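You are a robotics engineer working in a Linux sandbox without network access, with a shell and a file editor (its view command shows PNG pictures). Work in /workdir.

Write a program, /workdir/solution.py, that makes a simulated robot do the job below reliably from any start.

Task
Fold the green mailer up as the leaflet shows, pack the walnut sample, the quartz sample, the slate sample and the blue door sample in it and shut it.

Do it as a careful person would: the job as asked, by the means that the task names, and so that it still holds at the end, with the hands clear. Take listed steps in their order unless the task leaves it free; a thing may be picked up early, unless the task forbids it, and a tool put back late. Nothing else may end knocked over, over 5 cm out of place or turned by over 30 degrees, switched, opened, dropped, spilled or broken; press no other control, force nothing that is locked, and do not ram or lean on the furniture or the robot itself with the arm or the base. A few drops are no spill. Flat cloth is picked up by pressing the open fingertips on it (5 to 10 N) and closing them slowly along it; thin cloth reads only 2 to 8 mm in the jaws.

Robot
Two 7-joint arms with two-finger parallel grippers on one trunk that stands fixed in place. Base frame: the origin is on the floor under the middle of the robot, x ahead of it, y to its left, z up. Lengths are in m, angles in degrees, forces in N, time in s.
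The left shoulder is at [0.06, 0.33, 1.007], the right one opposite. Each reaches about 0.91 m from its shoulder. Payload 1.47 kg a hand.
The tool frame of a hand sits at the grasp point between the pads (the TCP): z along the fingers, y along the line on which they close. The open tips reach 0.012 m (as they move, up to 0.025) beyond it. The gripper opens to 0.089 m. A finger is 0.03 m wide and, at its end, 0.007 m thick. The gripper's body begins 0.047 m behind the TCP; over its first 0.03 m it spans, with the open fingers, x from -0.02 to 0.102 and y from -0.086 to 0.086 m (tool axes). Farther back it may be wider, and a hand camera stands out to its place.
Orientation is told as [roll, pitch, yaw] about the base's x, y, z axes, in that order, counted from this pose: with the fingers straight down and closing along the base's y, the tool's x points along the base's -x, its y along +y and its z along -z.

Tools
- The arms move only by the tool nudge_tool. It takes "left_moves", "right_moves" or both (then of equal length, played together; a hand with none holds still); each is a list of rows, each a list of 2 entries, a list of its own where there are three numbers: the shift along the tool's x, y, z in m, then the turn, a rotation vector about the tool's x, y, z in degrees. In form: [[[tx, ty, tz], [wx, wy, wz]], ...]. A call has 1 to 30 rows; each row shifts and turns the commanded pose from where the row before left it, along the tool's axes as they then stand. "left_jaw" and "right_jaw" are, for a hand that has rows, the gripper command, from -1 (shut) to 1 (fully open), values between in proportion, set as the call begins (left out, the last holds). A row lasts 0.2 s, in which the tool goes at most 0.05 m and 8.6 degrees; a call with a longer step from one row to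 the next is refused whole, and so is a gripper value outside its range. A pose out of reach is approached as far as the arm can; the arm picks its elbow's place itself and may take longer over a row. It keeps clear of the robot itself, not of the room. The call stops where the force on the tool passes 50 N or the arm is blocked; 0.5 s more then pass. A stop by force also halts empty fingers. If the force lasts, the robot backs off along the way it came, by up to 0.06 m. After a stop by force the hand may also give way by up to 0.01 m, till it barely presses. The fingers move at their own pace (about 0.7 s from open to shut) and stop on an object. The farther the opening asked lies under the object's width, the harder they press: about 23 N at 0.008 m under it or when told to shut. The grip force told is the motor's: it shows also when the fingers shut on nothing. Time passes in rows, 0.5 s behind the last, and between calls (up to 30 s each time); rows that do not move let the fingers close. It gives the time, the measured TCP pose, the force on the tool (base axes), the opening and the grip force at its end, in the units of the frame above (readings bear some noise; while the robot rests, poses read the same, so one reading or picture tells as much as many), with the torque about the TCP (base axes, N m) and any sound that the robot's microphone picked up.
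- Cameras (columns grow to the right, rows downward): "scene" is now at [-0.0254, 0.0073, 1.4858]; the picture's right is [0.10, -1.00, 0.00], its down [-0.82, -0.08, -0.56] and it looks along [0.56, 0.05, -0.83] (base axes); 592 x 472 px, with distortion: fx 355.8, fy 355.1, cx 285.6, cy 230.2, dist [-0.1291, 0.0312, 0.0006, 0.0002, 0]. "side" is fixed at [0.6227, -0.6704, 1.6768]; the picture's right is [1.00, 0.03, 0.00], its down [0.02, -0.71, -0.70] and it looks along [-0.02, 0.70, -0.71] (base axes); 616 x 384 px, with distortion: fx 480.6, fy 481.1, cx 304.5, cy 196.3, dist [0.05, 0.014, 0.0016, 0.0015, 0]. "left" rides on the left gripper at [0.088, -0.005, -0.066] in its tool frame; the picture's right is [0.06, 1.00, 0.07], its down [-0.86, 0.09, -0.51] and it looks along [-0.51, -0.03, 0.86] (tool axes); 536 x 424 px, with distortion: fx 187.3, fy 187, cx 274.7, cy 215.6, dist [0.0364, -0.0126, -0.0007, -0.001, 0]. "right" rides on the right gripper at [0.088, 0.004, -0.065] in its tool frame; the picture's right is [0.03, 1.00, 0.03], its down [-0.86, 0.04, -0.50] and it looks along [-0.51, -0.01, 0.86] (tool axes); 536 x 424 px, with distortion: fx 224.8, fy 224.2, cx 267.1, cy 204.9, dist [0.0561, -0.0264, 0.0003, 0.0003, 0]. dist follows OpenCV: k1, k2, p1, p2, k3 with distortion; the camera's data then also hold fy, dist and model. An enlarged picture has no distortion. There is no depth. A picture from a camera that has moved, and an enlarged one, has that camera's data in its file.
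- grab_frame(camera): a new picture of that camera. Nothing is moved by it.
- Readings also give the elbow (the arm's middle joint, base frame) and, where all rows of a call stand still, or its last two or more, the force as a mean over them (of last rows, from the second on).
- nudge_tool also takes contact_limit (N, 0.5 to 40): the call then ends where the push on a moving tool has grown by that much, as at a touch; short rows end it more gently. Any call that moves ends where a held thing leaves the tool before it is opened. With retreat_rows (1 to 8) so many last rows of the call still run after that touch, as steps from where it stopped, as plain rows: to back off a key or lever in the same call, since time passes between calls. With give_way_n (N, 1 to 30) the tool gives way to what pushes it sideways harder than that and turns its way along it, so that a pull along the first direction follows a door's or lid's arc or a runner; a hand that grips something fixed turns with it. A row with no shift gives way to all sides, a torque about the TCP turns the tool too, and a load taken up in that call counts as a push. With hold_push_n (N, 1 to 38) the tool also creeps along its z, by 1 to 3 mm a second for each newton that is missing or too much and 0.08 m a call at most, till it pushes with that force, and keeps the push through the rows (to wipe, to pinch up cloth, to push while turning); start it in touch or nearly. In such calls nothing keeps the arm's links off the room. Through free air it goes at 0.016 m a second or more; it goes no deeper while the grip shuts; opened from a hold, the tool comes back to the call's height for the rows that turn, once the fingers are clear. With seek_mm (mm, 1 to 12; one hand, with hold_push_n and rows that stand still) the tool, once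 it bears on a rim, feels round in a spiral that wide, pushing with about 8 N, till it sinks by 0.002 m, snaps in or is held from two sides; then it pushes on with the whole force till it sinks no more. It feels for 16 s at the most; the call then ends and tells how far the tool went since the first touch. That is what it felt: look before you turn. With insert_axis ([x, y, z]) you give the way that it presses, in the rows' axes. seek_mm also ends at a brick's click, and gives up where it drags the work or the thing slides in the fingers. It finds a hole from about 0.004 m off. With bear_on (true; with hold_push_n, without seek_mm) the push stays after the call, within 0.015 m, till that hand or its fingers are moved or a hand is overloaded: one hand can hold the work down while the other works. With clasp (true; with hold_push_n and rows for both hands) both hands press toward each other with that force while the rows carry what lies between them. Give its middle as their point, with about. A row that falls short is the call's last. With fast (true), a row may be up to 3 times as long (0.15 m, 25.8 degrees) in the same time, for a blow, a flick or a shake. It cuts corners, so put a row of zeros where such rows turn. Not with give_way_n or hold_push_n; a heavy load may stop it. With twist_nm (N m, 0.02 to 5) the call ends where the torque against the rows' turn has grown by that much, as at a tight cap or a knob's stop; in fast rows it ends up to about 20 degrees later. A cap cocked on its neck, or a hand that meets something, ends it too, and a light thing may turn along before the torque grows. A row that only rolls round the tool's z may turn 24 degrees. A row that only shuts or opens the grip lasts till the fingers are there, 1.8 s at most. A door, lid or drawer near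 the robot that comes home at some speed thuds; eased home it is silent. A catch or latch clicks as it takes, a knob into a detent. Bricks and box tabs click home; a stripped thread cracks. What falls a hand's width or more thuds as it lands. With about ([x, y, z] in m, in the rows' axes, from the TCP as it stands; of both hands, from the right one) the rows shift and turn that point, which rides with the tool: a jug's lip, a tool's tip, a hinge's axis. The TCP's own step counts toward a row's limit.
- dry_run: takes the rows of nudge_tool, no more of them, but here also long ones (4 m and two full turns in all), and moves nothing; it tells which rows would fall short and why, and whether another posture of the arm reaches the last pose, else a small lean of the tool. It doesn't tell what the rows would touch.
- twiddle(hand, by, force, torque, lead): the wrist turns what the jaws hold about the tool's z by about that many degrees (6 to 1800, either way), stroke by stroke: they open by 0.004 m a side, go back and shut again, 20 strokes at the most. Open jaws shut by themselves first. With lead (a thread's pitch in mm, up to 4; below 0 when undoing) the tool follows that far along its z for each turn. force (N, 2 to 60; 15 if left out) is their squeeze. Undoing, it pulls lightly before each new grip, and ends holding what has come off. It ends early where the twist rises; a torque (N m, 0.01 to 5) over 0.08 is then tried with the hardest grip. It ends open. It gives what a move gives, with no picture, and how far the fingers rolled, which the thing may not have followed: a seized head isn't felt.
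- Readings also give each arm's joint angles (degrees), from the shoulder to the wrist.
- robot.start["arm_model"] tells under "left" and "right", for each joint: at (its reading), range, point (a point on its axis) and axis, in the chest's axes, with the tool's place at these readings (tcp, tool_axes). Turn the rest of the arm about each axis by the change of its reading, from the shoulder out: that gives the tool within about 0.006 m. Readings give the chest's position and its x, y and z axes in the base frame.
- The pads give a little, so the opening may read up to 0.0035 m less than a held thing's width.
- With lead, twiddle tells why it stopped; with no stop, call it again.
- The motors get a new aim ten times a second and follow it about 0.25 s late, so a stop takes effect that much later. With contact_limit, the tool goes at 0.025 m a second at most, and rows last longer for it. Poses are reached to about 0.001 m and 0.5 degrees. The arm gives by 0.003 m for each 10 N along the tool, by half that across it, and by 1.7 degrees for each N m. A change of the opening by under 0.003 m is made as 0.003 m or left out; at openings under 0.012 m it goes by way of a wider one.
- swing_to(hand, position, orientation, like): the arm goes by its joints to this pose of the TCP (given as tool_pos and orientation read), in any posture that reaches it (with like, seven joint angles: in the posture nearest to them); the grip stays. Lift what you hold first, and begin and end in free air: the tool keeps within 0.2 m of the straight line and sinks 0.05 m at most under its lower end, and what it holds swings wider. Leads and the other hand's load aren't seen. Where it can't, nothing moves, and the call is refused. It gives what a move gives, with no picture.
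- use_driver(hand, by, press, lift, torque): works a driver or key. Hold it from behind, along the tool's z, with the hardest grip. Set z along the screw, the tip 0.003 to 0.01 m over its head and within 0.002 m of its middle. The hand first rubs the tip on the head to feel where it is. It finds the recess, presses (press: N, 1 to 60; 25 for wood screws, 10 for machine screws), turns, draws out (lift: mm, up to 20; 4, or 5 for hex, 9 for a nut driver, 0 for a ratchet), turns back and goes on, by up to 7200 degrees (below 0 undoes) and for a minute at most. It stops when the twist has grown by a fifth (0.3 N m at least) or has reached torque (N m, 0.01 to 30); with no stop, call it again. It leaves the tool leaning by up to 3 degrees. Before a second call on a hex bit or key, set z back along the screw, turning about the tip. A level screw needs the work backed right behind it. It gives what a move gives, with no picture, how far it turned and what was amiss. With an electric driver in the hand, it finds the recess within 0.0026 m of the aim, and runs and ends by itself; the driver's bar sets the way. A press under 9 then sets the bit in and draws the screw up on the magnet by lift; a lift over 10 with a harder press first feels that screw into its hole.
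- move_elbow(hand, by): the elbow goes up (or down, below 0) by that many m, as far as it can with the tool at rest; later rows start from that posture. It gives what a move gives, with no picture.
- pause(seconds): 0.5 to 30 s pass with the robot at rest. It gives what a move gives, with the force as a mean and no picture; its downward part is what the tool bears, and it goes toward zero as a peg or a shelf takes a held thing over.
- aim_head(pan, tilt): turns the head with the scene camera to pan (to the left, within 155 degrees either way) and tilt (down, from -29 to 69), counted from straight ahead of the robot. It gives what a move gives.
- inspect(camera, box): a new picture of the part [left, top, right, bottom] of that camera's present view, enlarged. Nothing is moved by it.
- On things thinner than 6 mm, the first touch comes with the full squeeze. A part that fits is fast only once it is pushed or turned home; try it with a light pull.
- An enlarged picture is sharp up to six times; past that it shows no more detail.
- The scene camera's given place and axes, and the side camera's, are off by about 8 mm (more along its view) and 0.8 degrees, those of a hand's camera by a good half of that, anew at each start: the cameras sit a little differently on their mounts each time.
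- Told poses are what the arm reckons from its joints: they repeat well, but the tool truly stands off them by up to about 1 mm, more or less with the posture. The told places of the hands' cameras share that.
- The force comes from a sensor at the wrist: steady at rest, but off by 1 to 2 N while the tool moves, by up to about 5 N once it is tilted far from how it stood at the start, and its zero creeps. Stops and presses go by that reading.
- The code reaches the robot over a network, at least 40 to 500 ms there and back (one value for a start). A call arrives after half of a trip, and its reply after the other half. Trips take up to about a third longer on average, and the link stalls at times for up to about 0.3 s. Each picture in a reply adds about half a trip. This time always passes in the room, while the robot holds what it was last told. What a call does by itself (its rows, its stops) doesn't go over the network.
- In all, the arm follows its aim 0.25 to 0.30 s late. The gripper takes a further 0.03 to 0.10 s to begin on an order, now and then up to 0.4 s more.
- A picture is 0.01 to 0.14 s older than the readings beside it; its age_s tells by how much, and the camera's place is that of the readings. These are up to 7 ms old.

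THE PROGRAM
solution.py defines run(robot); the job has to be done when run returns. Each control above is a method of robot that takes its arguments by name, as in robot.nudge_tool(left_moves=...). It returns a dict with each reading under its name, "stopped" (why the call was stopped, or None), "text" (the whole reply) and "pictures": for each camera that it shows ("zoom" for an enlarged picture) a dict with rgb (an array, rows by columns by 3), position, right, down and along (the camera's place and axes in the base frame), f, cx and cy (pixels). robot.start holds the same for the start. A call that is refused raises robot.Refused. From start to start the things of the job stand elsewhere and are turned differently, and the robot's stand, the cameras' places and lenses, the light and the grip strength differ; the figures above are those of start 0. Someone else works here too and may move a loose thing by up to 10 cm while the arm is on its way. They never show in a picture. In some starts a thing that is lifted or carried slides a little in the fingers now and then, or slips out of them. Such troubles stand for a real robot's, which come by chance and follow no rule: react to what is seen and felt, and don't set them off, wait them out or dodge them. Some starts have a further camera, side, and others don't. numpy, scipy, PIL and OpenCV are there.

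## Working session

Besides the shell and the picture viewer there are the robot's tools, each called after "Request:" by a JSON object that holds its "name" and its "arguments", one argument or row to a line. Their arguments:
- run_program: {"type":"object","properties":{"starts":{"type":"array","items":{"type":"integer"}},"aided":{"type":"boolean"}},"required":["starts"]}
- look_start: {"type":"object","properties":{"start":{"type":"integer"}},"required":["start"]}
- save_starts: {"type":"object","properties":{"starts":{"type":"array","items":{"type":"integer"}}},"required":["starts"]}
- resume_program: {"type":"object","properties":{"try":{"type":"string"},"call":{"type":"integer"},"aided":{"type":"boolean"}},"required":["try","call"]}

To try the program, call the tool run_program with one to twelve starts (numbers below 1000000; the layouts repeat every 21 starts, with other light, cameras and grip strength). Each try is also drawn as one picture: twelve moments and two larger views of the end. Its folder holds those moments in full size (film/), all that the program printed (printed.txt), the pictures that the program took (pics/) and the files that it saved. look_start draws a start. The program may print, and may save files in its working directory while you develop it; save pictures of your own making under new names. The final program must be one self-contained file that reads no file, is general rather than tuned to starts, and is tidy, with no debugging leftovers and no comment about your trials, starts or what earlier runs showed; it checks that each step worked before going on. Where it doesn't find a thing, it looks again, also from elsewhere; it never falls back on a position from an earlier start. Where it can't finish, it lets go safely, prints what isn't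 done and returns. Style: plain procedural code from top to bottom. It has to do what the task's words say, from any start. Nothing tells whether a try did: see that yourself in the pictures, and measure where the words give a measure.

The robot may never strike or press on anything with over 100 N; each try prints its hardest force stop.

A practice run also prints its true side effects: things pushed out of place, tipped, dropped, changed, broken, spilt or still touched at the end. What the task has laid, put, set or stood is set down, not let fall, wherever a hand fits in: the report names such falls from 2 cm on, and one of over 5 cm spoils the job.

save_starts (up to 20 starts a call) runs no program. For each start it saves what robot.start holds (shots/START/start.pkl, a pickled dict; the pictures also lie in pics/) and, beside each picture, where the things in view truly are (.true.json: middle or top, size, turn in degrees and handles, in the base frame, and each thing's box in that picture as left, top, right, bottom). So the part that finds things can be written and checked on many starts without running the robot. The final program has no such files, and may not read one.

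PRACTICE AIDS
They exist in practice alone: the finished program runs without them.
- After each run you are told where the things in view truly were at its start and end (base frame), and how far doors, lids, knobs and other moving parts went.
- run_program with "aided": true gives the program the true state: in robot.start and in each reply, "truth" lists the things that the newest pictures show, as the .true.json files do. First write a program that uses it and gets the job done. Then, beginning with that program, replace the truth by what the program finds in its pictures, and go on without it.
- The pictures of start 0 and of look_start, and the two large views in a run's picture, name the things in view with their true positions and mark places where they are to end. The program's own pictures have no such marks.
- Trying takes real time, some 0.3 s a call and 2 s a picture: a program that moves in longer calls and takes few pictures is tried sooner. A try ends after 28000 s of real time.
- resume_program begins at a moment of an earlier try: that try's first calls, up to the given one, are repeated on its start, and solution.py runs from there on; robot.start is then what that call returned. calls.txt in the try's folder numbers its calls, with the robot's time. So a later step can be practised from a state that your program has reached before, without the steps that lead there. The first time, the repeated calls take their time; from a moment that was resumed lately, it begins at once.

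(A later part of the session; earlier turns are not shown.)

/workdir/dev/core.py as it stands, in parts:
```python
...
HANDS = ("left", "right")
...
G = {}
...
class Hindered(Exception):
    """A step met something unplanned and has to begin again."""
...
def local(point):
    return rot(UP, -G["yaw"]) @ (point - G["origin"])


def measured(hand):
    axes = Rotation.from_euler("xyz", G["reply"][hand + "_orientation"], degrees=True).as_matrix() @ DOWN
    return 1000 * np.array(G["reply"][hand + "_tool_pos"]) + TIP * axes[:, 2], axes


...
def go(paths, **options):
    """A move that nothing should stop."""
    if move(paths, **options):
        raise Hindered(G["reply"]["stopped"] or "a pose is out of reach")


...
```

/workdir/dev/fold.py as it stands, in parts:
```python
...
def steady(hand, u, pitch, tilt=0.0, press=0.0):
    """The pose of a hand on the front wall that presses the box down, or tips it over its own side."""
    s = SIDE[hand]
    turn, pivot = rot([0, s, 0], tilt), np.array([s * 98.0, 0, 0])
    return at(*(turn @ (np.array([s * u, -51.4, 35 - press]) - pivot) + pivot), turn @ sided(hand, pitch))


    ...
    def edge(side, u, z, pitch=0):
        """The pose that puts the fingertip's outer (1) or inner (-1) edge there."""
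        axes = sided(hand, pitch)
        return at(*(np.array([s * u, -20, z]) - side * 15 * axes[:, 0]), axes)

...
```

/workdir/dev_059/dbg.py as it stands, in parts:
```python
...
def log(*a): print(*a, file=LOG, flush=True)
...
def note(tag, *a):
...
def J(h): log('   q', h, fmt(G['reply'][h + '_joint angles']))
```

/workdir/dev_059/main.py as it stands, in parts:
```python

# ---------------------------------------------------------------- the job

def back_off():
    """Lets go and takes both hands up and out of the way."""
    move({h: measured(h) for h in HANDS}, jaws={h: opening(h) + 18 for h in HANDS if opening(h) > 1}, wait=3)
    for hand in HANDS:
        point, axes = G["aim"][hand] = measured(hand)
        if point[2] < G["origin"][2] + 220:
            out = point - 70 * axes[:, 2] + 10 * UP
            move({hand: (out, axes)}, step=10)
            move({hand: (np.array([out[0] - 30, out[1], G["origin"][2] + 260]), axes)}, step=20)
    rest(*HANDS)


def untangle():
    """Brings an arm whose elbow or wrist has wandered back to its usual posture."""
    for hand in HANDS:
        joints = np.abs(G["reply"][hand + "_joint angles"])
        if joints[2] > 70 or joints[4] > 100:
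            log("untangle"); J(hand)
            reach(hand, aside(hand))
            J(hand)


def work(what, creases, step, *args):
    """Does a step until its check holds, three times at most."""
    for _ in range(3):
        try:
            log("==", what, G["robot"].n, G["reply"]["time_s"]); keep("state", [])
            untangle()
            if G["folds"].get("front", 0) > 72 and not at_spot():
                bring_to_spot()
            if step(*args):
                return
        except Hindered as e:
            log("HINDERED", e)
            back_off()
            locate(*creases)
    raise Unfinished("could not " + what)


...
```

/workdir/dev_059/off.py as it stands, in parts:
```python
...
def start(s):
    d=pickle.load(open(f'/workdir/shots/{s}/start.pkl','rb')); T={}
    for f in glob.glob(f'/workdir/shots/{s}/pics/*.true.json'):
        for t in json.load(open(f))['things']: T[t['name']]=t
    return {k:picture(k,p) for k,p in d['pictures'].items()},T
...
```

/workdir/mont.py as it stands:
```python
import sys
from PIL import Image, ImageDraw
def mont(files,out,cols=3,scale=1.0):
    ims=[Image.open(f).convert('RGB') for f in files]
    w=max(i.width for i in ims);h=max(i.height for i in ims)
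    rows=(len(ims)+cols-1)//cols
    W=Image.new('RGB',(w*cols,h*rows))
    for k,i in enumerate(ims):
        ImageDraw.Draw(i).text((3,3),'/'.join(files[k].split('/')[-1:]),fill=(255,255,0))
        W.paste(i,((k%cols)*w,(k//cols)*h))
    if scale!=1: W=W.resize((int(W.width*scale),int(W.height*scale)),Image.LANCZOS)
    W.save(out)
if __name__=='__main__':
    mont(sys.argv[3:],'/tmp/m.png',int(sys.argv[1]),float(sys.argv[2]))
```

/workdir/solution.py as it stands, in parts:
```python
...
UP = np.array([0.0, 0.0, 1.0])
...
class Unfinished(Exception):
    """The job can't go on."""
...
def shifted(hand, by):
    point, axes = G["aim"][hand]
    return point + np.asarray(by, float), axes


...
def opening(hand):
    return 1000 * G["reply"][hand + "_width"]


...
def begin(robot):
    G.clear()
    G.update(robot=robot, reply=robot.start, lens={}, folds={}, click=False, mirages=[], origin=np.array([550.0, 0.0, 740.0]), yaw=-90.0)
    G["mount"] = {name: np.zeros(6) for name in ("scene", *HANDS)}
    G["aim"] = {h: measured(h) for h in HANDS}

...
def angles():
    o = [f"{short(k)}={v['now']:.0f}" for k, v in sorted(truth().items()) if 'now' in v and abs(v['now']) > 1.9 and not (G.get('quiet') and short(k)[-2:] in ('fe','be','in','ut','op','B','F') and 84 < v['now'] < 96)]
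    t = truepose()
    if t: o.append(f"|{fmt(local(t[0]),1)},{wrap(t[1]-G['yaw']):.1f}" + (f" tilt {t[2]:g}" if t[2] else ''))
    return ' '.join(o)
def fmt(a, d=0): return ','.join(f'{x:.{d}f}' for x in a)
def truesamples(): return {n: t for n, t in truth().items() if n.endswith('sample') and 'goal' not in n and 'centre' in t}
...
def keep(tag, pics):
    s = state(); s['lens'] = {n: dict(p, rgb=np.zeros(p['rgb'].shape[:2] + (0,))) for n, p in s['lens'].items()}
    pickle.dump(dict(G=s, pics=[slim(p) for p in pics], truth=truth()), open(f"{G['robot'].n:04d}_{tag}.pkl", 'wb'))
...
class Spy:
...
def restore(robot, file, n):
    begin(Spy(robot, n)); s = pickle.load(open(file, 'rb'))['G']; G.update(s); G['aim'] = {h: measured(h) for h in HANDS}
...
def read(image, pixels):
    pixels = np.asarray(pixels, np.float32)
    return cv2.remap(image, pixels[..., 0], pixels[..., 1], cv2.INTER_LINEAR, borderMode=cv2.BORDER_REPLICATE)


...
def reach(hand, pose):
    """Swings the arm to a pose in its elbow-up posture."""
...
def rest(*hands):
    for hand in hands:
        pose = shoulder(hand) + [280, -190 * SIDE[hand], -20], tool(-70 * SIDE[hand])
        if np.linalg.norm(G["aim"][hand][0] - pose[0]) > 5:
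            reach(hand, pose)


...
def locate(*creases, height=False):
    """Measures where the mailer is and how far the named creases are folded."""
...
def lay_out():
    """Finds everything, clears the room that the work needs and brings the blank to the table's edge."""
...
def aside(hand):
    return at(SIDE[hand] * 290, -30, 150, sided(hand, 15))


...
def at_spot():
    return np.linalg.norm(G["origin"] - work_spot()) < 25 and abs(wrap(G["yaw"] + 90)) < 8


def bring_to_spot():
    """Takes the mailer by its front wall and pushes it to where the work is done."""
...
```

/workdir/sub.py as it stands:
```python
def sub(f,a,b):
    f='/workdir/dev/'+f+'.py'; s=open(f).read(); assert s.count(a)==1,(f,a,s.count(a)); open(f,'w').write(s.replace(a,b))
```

```bash
cd /workdir; cp -r dev dev_059; ./lg 059_start18 "fold the right ears" 200 | grep -vE "pinch| q | drag " | head -30
```

```text
runs/059_start18
== fold the right ears 213 430.8
#219 right back ear l -44.6,-50.7,33.6 e 0.4,0.7,5.6 F -2.9,-4.1,12.4 w3.2 r 75.4,24.0,14.9 e -0.6,-1.1,0.5 F 0.3,-0.5,0.5 B=82 F=90 Lbe=82 Lfe=80 Rbe=144 Rfe=-14 |0.3,-0.3,-0.5,-0.6
#222 right front ear l -44.4,-49.5,32.8 e 0.6,1.9,4.8 F -1.7,-2.0,9.4 w3.2 r 78.6,-21.5,12.3 e 0.1,-0.9,1.3 F 0.4,0.4,0.2 B=79 F=90 Lbe=82 Lfe=80 Rbe=80 Rfe=146 |-0.1,1.9,-0.5,0.1
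green 0.0 [211.6 238. ]
green 0.0 [320.1 235.3]
#231 locate 0.98 527,-1,745 -90.2 F:86 B:80 lid:-1 Lfe=80 Rfe=81 |-0.0,-1.1,-0.5,-0.1
== lock the right side 231 469.6
#237 straight B=86 F=90 Lbe=82 Lfe=80 Rfe=81 |0.6,-0.4,-0.5,-0.3
#241 lift r 80.1,-21.0,71.3 e 0.1,-1.0,0.5 F -0.1,-0.1,0.0 B=83 F=90 Lbe=82 Lfe=80 Rbe=80 Rfe=81 |0.5,2.1,-0.5,-0.4
#242 top r 80.2,-21.7,42.2 e -0.1,-1.7,1.1 F -0.1,-0.0,-0.1 B=83 F=90 Lbe=82 Lfe=80 Rbe=80 Rfe=81 |0.5,2.5,-0.5,-0.4
#243 in r 69.5,-21.5,46.9 e 0.5,-1.5,0.9 F -0.2,-0.3,-0.1 B=83 F=90 Lbe=82 Lfe=80 Rbe=80 Rfe=81 |0.7,2.5,-0.5,-0.4
#244 roll r 56.8,-21.5,8.4 e -0.2,-1.5,0.4 F -0.2,-0.0,0.3 B=83 F=90 Lbe=82 Lfe=80 Rbe=80 Rfe=81 |0.7,2.5,-0.5,-0.4
#245 push r 87.8,-21.8,15.1 e -0.2,-1.8,0.9 F -0.4,-0.1,0.0 F=89 Lbe=82 Lfe=80 Rbe=80 Rfe=54 |-6.1,2.4,-0.5,-0.4
#248 push r 91.4,-21.2,15.6 e -0.7,-1.2,1.4 F -0.3,-0.0,0.0 F=90 Lbe=82 Lfe=80 Rbe=80 Rfe=44 |-11.1,1.1,-0.5,-0.4
#251 push r 95.4,-21.2,15.4 e -0.6,-1.2,1.2 F -0.3,0.2,0.2 F=90 Lbe=82 Lfe=80 Rbe=80 Rfe=34 |-16.1,0.3,-0.5,-0.4
#254 push r 99.3,-21.1,15.7 e -0.8,-1.1,1.5 F -0.4,-0.0,-0.3 F=90 Lbe=82 Lfe=80 Rbe=80 Rfe=27 |-20.1,0.0,-0.5,-0.4
#257 up r 52.7,-21.4,78.1 e -0.3,-1.4,2.1 F -0.2,-0.1,-0.1 B=79 F=90 Lbe=82 Lfe=80 Rbe=80 Rfe=41 |0.4,-0.3,-0.5,-0.0
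green 0.91 [235.5 118.5]
#264 locate 0.79 527,-1,745 -90.3 Lfe=80 Rfe=41 |-0.4,-1.3,-0.5,0.0
== lock the right side 264 560.5
#270 straight B=86 F=90 Lbe=82 Lfe=80 Rfe=41 |-0.1,0.1,-0.5,-0.4
#273 lift r 80.4,-20.6,61.7 e -0.6,-0.6,2.0 F -0.2,-0.2,0.1 F=90 Lbe=82 Lfe=80 Rbe=80 Rfe=58 |0.2,0.2,-0.5,-0.3
#274 in r 68.1,-21.5,52.2 e -0.9,-1.5,2.2 F -0.3,-0.3,0.1 B=86 F=90 Lbe=82 Lfe=80 Rbe=80 Rfe=58 |0.2,0.2,-0.5,-0.3
#275 roll r 56.5,-21.6,9.6 e -0.5,-1.6,1.6 F -0.2,-0.1,0.1 B=86 F=90 Lbe=82 Lfe=80 Rbe=80 Rfe=58 |0.2,0.2,-0.5,-0.3
#276 push r 86.7,-21.4,16.5 e -1.3,-1.4,2.3 F -0.2,-0.1,0.3 F=89 Lbe=82 Lfe=80 Rbe=80 Rfe=53 |-9.0,0.9,-0.5,-0.5
#279 push r 91.2,-21.5,17.1 e -0.9,-1.5,2.9 F -0.4,0.2,0.2 F=90 Lbe=82 Lfe=80 Rbe=80 Rfe=40 |-14.3,1.2,-0.5,-0.2
#282 push r 94.1,-21.4,16.5 e -2.0,-1.4,2.3 F -0.4,-0.0,0.2 F=90 Lbe=82 Lfe=80 Rbe=80 Rfe=32 |-18.4,0.6,-0.5,-0.6
#285 push r 98.7,-21.4,17.1 e -1.4,-1.4,2.9 F -0.3,0.2,0.2 F=90 Lbe=82 Lfe=80 Rbe=80 Rfe=27 |-22.4,-0.4,-0.5,-0.6
#288 up r 51.9,-21.6,79.4 e -1.1,-1.6,3.4 F -0.2,-0.3,0.0 B=80 F=90 Lbe=82 Lfe=80 Rbe=80 Rfe=40 |-0.8,-0.3,-0.5,-0.2
```

```bash
cd /workdir && ls runs/059_start18 | grep -v pkl; ls runs/059_start18/film | tr '\n' ' '; sed -n '234,243p' runs/059_start18/calls.txt | cut -c1-260; grep -h "pinch" runs/059_start18/log.txt | sed -n '3,5p'; for r in 054_start18 059_start17 059_start23; do grep -h -A3 "lock the right" runs/$r/log.txt | tail -3 | cut -c1-150; done
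```

```text
calls.txt
film
film.png
log.txt
pics
printed.txt
solution.py
00_0s.png 01_35s.png 02_61s.png 03_87s.png 04_128s.png 05_181s.png 06_227s.png 07_315s.png 08_443s.png 09_550s.png 10_646s.png 11_724s.png 234 477.0 s nudge_tool
235 479.9 s nudge_tool
236 482.4 s nudge_tool
237 487.0 s nudge_tool
238 490.6 s nudge_tool
239 491.8 s nudge_tool
240 493.4 s nudge_tool
241 499.3 s nudge_tool
242 504.5 s nudge_tool
243 508.3 s nudge_tool
#216 pinch l -45.0,-51.6,34.2 e 0.0,-0.2,-0.8 F -0.4,-1.2,0.1 w2.9 B=78 F=90 Lbe=82 Lfe=80 Rfe=-14 |-0.0,-0.8,-0.5,-0.2
#234 pinch l -45.0,-52.1,34.4 e -0.0,-0.7,-0.6 F 0.3,-0.7,-0.1 w2.9 B=78 F=90 Lbe=82 Lfe=80 Rfe=81 |-0.4,-1.4,0.5,-0.2
#267 pinch l -44.3,-51.5,34.9 e 0.7,-0.1,-0.1 F -1.0,-0.9,0.1 w2.9 B=79 F=90 Lbe=82 Lfe=80 Rfe=41 |-0.8,-1.0,-0.5,-0.0
#216 pinch l -45.6,-52.4,35.3 e -0.6,-1.0,0.3 F -0.4,-0.9,0.1 w2.9 B=78 F=90 Lbe=78 Lfe=81 Lwg=7 Rfe=81 |-0.6,-1.5,-0.5,-0.0
#219 straight B=84 F=90 Lbe=78 Lfe=81 Lwg=7 Rfe=81 |-0.4,-0.6,-0.5,-0.0
#223 lift r 79.1,-20.7,71.4 e -1.0,-0.7,0.7 F -0.5,-0.5,3.3 F=90 Lbe=78 Lfe=81 Rbe=90 Rfe=90 Rin=15 Rout=90 Rtop=59 |-0.5,-0.2,-0.5,0.1
#228 pinch l -43.9,-51.5,35.1 e 1.1,-0.1,0.1 F -0.0,0.7,0.4 w2.6 B=79 F=90 Lbe=82 Lfe=81 Rfe=82 |-0.6,0.8,0.8,-0.0
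#231 straight B=86 F=90 Lbe=82 Lfe=81 Rfe=82 |0.4,1.3,0.8,-0.2
#235 lift r 79.8,-19.7,71.1 e -0.2,0.3,0.3 F -0.5,0.3,2.2 F=90 Lbe=82 Lfe=81 Rbe=89 Rfe=89 Rin=11 Rout=89 Rtop=65 |-0.5,1.9,0.8,0.1
#185 pinch l -44.7,-50.6,35.0 e 0.3,0.8,-0.0 F 0.6,-2.0,1.5 w2.9 B=78 F=90 Lbe=79 Lfe=80 Rfe=82 |-0.4,0.8,-0.1,0.0
#188 straight B=86 F=90 Lbe=79 Lfe=80 Rfe=82 |0.1,1.7,-0.1,-0.2
#192 lift r 79.8,-19.2,72.6 e -0.2,0.8,1.8 F -0.2,0.4,3.1 F=90 Lbe=79 Lfe=80 Rbe=90 Rfe=90 Rin=12 Rout=90 Rtop=58 |-0.5,1.2,-0.1,0.1
```

```bash
cd /workdir && python3 - <<'E'
from sub import sub
sub('fold','''        go({hand: edge(1, 218, 4, 42)}, step=15)
        go({holder: [steady(holder, 45, 25), pressing]}, turn=3, wait=1)
''','''        note("tilt", *HANDS); log(G["reply"][holder + "_grasp_force"], G["reply"][holder + "_moment"]); J(hand); J(holder)
        go({hand: edge(1, 218, 4, 42)}, step=15)
        note("under", *HANDS); log(G["reply"][holder + "_moment"])
        go({holder: [steady(holder, 45, 25), pressing]}, turn=3, wait=1)
        note("untilt", *HANDS)
''')
sub('fold','''        G["folds"][creases[1]] = 50
        note("top", hand)
''','''        note("top", hand)
        if local(measured(hand)[0])[2] < 50:
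            raise Hindered("the side wall wasn't felt")
        G["folds"][creases[1]] = 50
''')
E
./rs 1 059_start18
```

```text
(no output)
```

Request:
{"name": "resume_program", "arguments": {
  "try": "059_start18",
  "call": 231,
  "aided": true
}}

```text
start 18: the program ran to its end; ended at 590 s after 48 calls; force stops 0; side effects: none; picture: runs/060_start18/film.png
truly, at the start (base frame, m): green mailer middle [0.494, 0.154, 0.746], turned 154.0 degrees; walnut sample middle [0.803, -0.185, 0.753], turned -122.0 degrees; green mailer inside top [0.492, 0.15, 0.748], turned 154.0 degrees; quartz sample middle [0.549, -0.275, 0.753], turned -91.0 degrees; slate sample middle [0.398, 0.38, 0.753], turned -65.0 degrees; blue door sample middle [0.59, 0.38, 0.753], turned 71.0 degrees; green mailer right front ear middle [0.422, 0.276, 0.746], turned to -0.0 degrees (shut 90.0, open 0.0); green mailer right outer wall middle [0.379, 0.209, 0.746], turned to -0.0 degrees (shut 90.0, open 0.0); green mailer right wall top middle [0.35, 0.223, 0.746], turned to -0.0 degrees (shut 90.0, open 0.0); green mailer front wall middle [0.528, 0.226, 0.746], turned to 0.0 degrees (shut 90.0, open 0.0); green mailer right inner wall middle [0.321, 0.236, 0.746], turned to -0.0 degrees (shut 90.0, open 0.0); green mailer tuck flap middle [0.393, -0.058, 0.746], turned to -0.0 degrees (shut 90.0, open 0.0); green mailer left lid wing middle [0.523, -0.037, 0.746], turned to 0.0 degrees (shut 90.0, open 0.0); green mailer right back ear middle [0.354, 0.133, 0.746], turned to 0.0 degrees (shut 90.0, open 0.0); green mailer lid middle [0.425, 0.01, 0.746], turned to -0.0 degrees (shut 90.0, open 0.0); green mailer back wall middle [0.459, 0.081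, 0.746], turned to -0.0 degrees (shut 90.0, open 0.0)
truly, at the end (base frame, m): green mailer middle [0.527, 0.001, 0.746], turned -91.0 degrees; walnut sample middle [0.73, -0.259, 0.753], turned -123.0 degrees; green mailer inside top [0.531, 0.001, 0.748], turned -91.0 degrees; quartz sample middle [0.621, -0.311, 0.753], turned -87.0 degrees; slate sample middle [0.398, 0.38, 0.753], turned -65.0 degrees; blue door sample middle [0.624, 0.365, 0.753], turned 72.0 degrees
truly, parts that move: green mailer right front ear turns from 90 (shut) to 0 (open) degrees: -0 at the start, -32.3 to 145.9 on the way, 89.4 at the end; green mailer right outer wall turns from 90 (shut) to 0 (open) degrees: -0 at the start, -0 to 90.8 on the way, 89.5 at the end; green mailer right wall top turns from 90 (shut) to 0 (open) degrees: -0 at the start, -0 to 94.1 on the way, 94.1 at the end; green mailer front wall turns from 90 (shut) to 0 (open) degrees: 0 at the start, -2.3 to 148 on the way, 90.1 at the end; green mailer right inner wall turns from 90 (shut) to 0 (open) degrees: -0 at the start, -0.1 to 108.9 on the way, 85.2 at the end; green mailer tuck flap turns from 90 (shut) to 0 (open) degrees: -0 at the start, -0 to 2.4 on the way, 1.2 at the end; green mailer left lid wing turns from 90 (shut) to 0 (open) degrees: 0 at the start, 0 to 0.9 on the way, 0.8 at the end; green mailer right back ear turns from 90 (shut) to 0 (open) degrees: 0 at the start, -23.8 to 144.1 on the way, 89.4 at the end
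```

```bash
cd /workdir && ./lg $(ls runs | tail -1) . 200 | sed 's/Lbe=8. Lfe=8. //' | head -44
```

```text
runs/060_start18
/workdir/runs/059_start18/0231_state.pkl 469.6
== lock the right side 231 469.6
#234 pinch l -44.1,-53.8,35.0 e 0.9,-2.4,-0.0 F -0.3,-0.6,0.5 w2.9 B=79 F=90 Rfe=81 |-0.1,-3.1,-0.5,-0.1
#237 straight B=86 F=91 Rfe=81 |0.9,-2.0,-0.5,-0.5
#238 tilt l -50.5,-53.3,42.7 e 0.6,-1.9,-0.1 F -0.4,-1.0,0.0 w3.2 r 250.2,-21.6,14.3 e 0.3,-1.6,0.3 F -0.2,0.1,0.0 B=84 F=90 |-5.4,-2.4,-0.5,-0.2
19.3 [-0.15, -0.16, 0.1]
   q right -4,23,-5,126,56,55,38
   q left -6,18,32,132,51,28,68
#239 under l -50.6,-53.3,42.7 e 0.5,-1.9,-0.1 F -0.3,-1.0,0.4 w3.2 r 207.0,-21.5,13.8 e 0.1,-1.5,-0.2 F -0.2,-0.0,0.0 B=83 F=90 Rfe=81 |-5.3,-2.3,-0.5,-0.1
[-0.13, -0.17, 0.1]
#240 untilt l -44.5,-50.0,36.6 e 0.5,1.4,10.6 F -4.1,-4.2,19.8 w3.2 r 206.8,-21.7,14.1 e -0.1,-1.7,0.1 F -0.2,-0.0,0.0 B=83 F=90 Rfe=81 |-0.1,0.5,-0.5,-0.4
#241 lift r 79.3,-21.3,71.2 e -0.7,-1.3,0.5 F -0.3,-0.0,0.3 B=83 F=90 Rbe=80 Rfe=81 |-0.1,0.5,-0.5,-0.4
#242 top r 79.7,-21.5,41.9 e -0.6,-1.5,0.8 F -0.2,-0.2,0.1 B=83 F=90 Rbe=80 Rfe=81 |0.1,0.5,-0.5,-0.4
HINDERED the side wall wasn't felt
#250 locate 0.97 529,-1,745 -90.6 Router:-1 |0.0,-1.6,-0.5,-0.4
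== lock the right side 250 517.8
#253 pinch l -44.7,-51.1,34.9 e 0.3,0.3,-0.1 F -0.7,-1.3,0.0 w2.9 B=82 F=90 Rfe=81 |-0.4,-0.2,0.5,-0.2
#256 straight B=86 F=90 Rfe=81 |0.1,-0.0,-0.5,-0.3
#257 tilt l -51.7,-51.4,42.7 e -0.6,-0.0,-0.2 F -0.2,-1.4,0.6 w2.9 r 250.2,-20.6,14.1 e 0.4,-0.6,0.1 F -0.2,0.1,0.0 B=85 F=90 Lout=8 |-3.1,-0.9,15.5,-0.1 tilt 9
18.5 [0.07, -0.17, 0.11]
   q right -24,23,16,128,50,49,42
   q left -15,20,40,132,46,26,71
#258 under l -51.7,-51.3,42.8 e -0.6,0.1,-0.1 F -0.4,-1.1,0.3 w2.9 r 207.0,-20.9,13.8 e 0.2,-0.9,-0.2 F -0.0,0.1,0.2 B=85 F=90 Lout=8 |-3.4,-0.5,15.5,-0.0 tilt 9
[0.02, -0.15, 0.09]
#259 untilt l -44.8,-50.3,33.8 e 0.2,1.1,7.8 F -4.1,-4.8,15.7 w3.2 r 207.4,-21.0,14.1 e 0.6,-1.0,0.1 F 0.7,0.2,0.1 B=84 F=90 Rfe=81 Rin=6 Rout=13 Rtop=7 |-1.0,0.2,-0.5,-0.1
#260 lift r 80.8,-20.7,72.4 e 0.8,-0.7,1.7 F -0.2,0.3,2.3 F=90 Rbe=89 Rfe=89 Rin=12 Rout=89 Rtop=60 |-1.1,0.2,-0.5,-0.1
#261 top r 76.9,-20.4,57.4 e -3.4,-0.4,16.3 F 1.6,-10.1,28.6 F=90 Rbe=98 Rfe=90 Rin=14 Rout=90 Rtop=88 |-1.1,0.5,-0.5,-0.1
#262 in r 68.3,-16.5,56.9 e -0.7,3.5,10.9 F 0.5,0.3,16.1 F=90 Rbe=98 Rfe=101 Rin=23 Rout=91 Rtop=91 |-1.1,0.5,-0.5,-0.1
#263 roll r 57.6,-20.9,8.5 e 0.6,-0.9,0.5 F -1.1,0.1,1.1 B=84 F=90 Rbe=90 Rfe=89 Rin=69 Rout=89 Rtop=93 |-1.0,0.6,-0.5,-0.1
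#264 push r 76.2,-23.8,16.9 e -11.8,-3.8,2.7 F -16.3,-2.3,-0.3 B=84 F=89 Rbe=90 Rfe=90 Rin=109 Rout=90 Rtop=71 |0.8,-0.4,0.5,-1.2
#265 drag r 76.2,-21.2,10.2 e -13.8,-1.2,8.0 F -16.4,-2.1,7.4 B=84 F=89 Rbe=89 Rfe=89 Rin=101 Rout=90 Rtop=80 |0.6,-0.4,-0.5,-1.2
   [266 nudge_tool] heard: click
#267 up r 53.0,-20.7,76.9 e -0.0,-0.7,0.9 F -0.2,-0.3,0.0 F=90 Rbe=89 Rfe=89 Rin=98 Rout=90 Rtop=81 |0.3,0.1,-0.5,-0.5
green 0.0 [236.4 118.6]
#269 press r 95.1,-19.5,59.9 e -1.9,0.5,16.9 F 4.6,-11.2,29.7 F=90 Rbe=90 Rfe=90 Rin=85 Rout=90 Rtop=94 |0.0,0.5,-0.5,-0.6
green 0.0 [236.4 118.8]
#277 locate 0.97 529,1,745 -90.7 Rfe=89 Rout=90 Rtop=94 |0.2,-1.5,-0.5,-0.1
DONE 589.6
```

```bash
cd /workdir
python3 - <<'E'
from sub import sub
sub('fold','''; log(G["reply"][holder + "_grasp_force"], G["reply"][holder + "_moment"]); J(hand); J(holder)''','')
sub('fold','''        note("under", *HANDS); log(G["reply"][holder + "_moment"])\n''','')
sub('fold','''        note("untilt", *HANDS)\n''','')
open('dev/main.py','w').write('''

# ---------------------------------------------------------------- the job

def back_off():
    """Sets down a held sample, lets go and takes both hands up and out of the way."""
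    for hand in HANDS:
        if opening(hand) > 10 and G["reply"][hand + "_grasp_force"] > 8:
            move({hand: shifted(hand, [0, 0, -100])}, step=4, contact_limit=3)
    move({h: measured(h) for h in HANDS}, jaws={h: opening(h) + 18 for h in HANDS if opening(h) > 1}, wait=3)
    for hand in HANDS:
        point, axes = G["aim"][hand] = measured(hand)
        if point[2] < G["origin"][2] + 220:
            out = point - 70 * axes[:, 2] + 10 * UP
            move({hand: (out, axes)}, step=10)
            move({hand: (np.array([out[0] - 30, out[1], G["origin"][2] + 260]), axes)}, step=20)
    rest(*HANDS)


def untangle():
    """Brings an arm whose elbow or wrist has wandered back to its usual posture."""
    for hand in HANDS:
        joints = np.abs(G["reply"][hand + "_joint angles"])
        if joints[2] > 70 or joints[4] > 100:
            log("untangle")
            reach(hand, aside(hand))


def work(what, creases, step, *args):
    """Does a step again and again until its check holds. After a hindrance, the named creases are measured anew."""
    for _ in range(5):
        try:
            log("==", what, G["robot"].n, G["reply"]["time_s"]); keep("state", [])
            untangle()
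            if G["folds"].get("front", 0) > 72 and not at_spot():
                bring_to_spot()
            if step(*args):
                return
        except Hindered:
            log("HINDERED", traceback.format_exc().split("\\n")[-2])
            back_off()
            locate(*creases)
    raise Unfinished("could not " + what)


STEPS = [("raise the back wall", ["back"], start_back),
         ("fold the front wall", ["front"], fold_front),
         ("fold the back wall", ["back"], finish_back),
         ("fold the left ears", ["back"], fold_ears, "left"),
         ("fold the right ears", ["back"], fold_ears, "right"),
         ("lock the right side", ["right outer"], roll_side, "right"),
         ("lock the left side", ["left outer"], roll_side, "left"),
         ("pack the samples", [], pack),
         ("fold the tuck", ["tuck"], crease_tuck),
         ("fold the left wing", ["left wing"], crease_wing, "left"),
         ("fold the right wing", ["right wing"], crease_wing, "right"),
         ("shut the lid", ["lid"], shut_lid)]


def run(robot):
    begin(robot)
    to_do = list(STEPS)
    try:
        lay_out()
        while to_do:
            work(*to_do[0])
            to_do.pop(0)
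        print("The mailer is folded, packed and shut.")
    except (Unfinished, Hindered, robot.Refused) as trouble:
        log(traceback.format_exc())
        print(f"Stopped: {trouble}. Not done: {', '.join(step[0] for step in to_do)}.")
    try:
        back_off()
    except (Hindered, robot.Refused) as trouble:
        print(f"The hands have let go, but aren't back at rest: {trouble}.")
''')
open('dev/drv.py','w').write('''

_run = run
RESUME = None
def run(robot):
    try:
        if RESUME:
            R = RESUME[min(RESUME, key=lambda t: abs(t - robot.start["time_s"]))]
            restore(robot, *R[:2]); log(R[0], robot.start["time_s"])
            first = [s[0] for s in STEPS].index(R[2])
            for step in STEPS[first:first + R[3]]: work(*step)
            back_off()
        else:
            _run(Spy(robot))
        log("DONE", G["reply"]["time_s"])
    except Exception:
        log(traceback.format_exc())
''')
sub('dbg',"G.get('quiet')","'packed' in G")
open('dev/inject.py','w').write('''
import sys
_move = move
INJ = {}
def move(paths, *a, **k):
    if sys._getframe(1).f_code.co_name == 'fetch' and k.get('wait') == 1:
        if not INJ:
            rng = np.random.default_rng(int(abs(G['origin'][2]) * 1e6) % 99991)
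            n = rng.permutation(4)
            INJ.update(n=0, at={int(n[0]): rng.uniform(1.0, 2.0), int(n[1]): rng.uniform(2.55, 4.3), int(n[2]): rng.uniform(2.0, 2.5)})
        t = INJ['at'].get(INJ['n']); INJ['n'] += 1
        if t:
            (hand, way), = paths.items(); i = int(t)
            end = way[i][0] + (t - i) * (way[i + 1][0] - way[i][0]), way[i][1]
            if not _move({hand: way[:i + 1] + [end]}):
                _move({hand: end}, jaws={hand: 68}, wait=1); _move({hand: end}, jaws={hand: 45}, wait=1)
            log('   [drop]', INJ['n'], f'{t:.2f}', fmt(local(end[0])), [(n[0], fmt(local(1000 * np.array(s['centre']))), s.get('tilt')) for n, s in truesamples().items()])
            return True
    return _move(paths, *a, **k)
''')
E
sed -i 's/fold main/fold main drv/' rs; ./rs; cat dev/inject.py >> solution.py; python3 -c "import ast;ast.parse(open('solution.py').read())"
```

```text
(no output)
```

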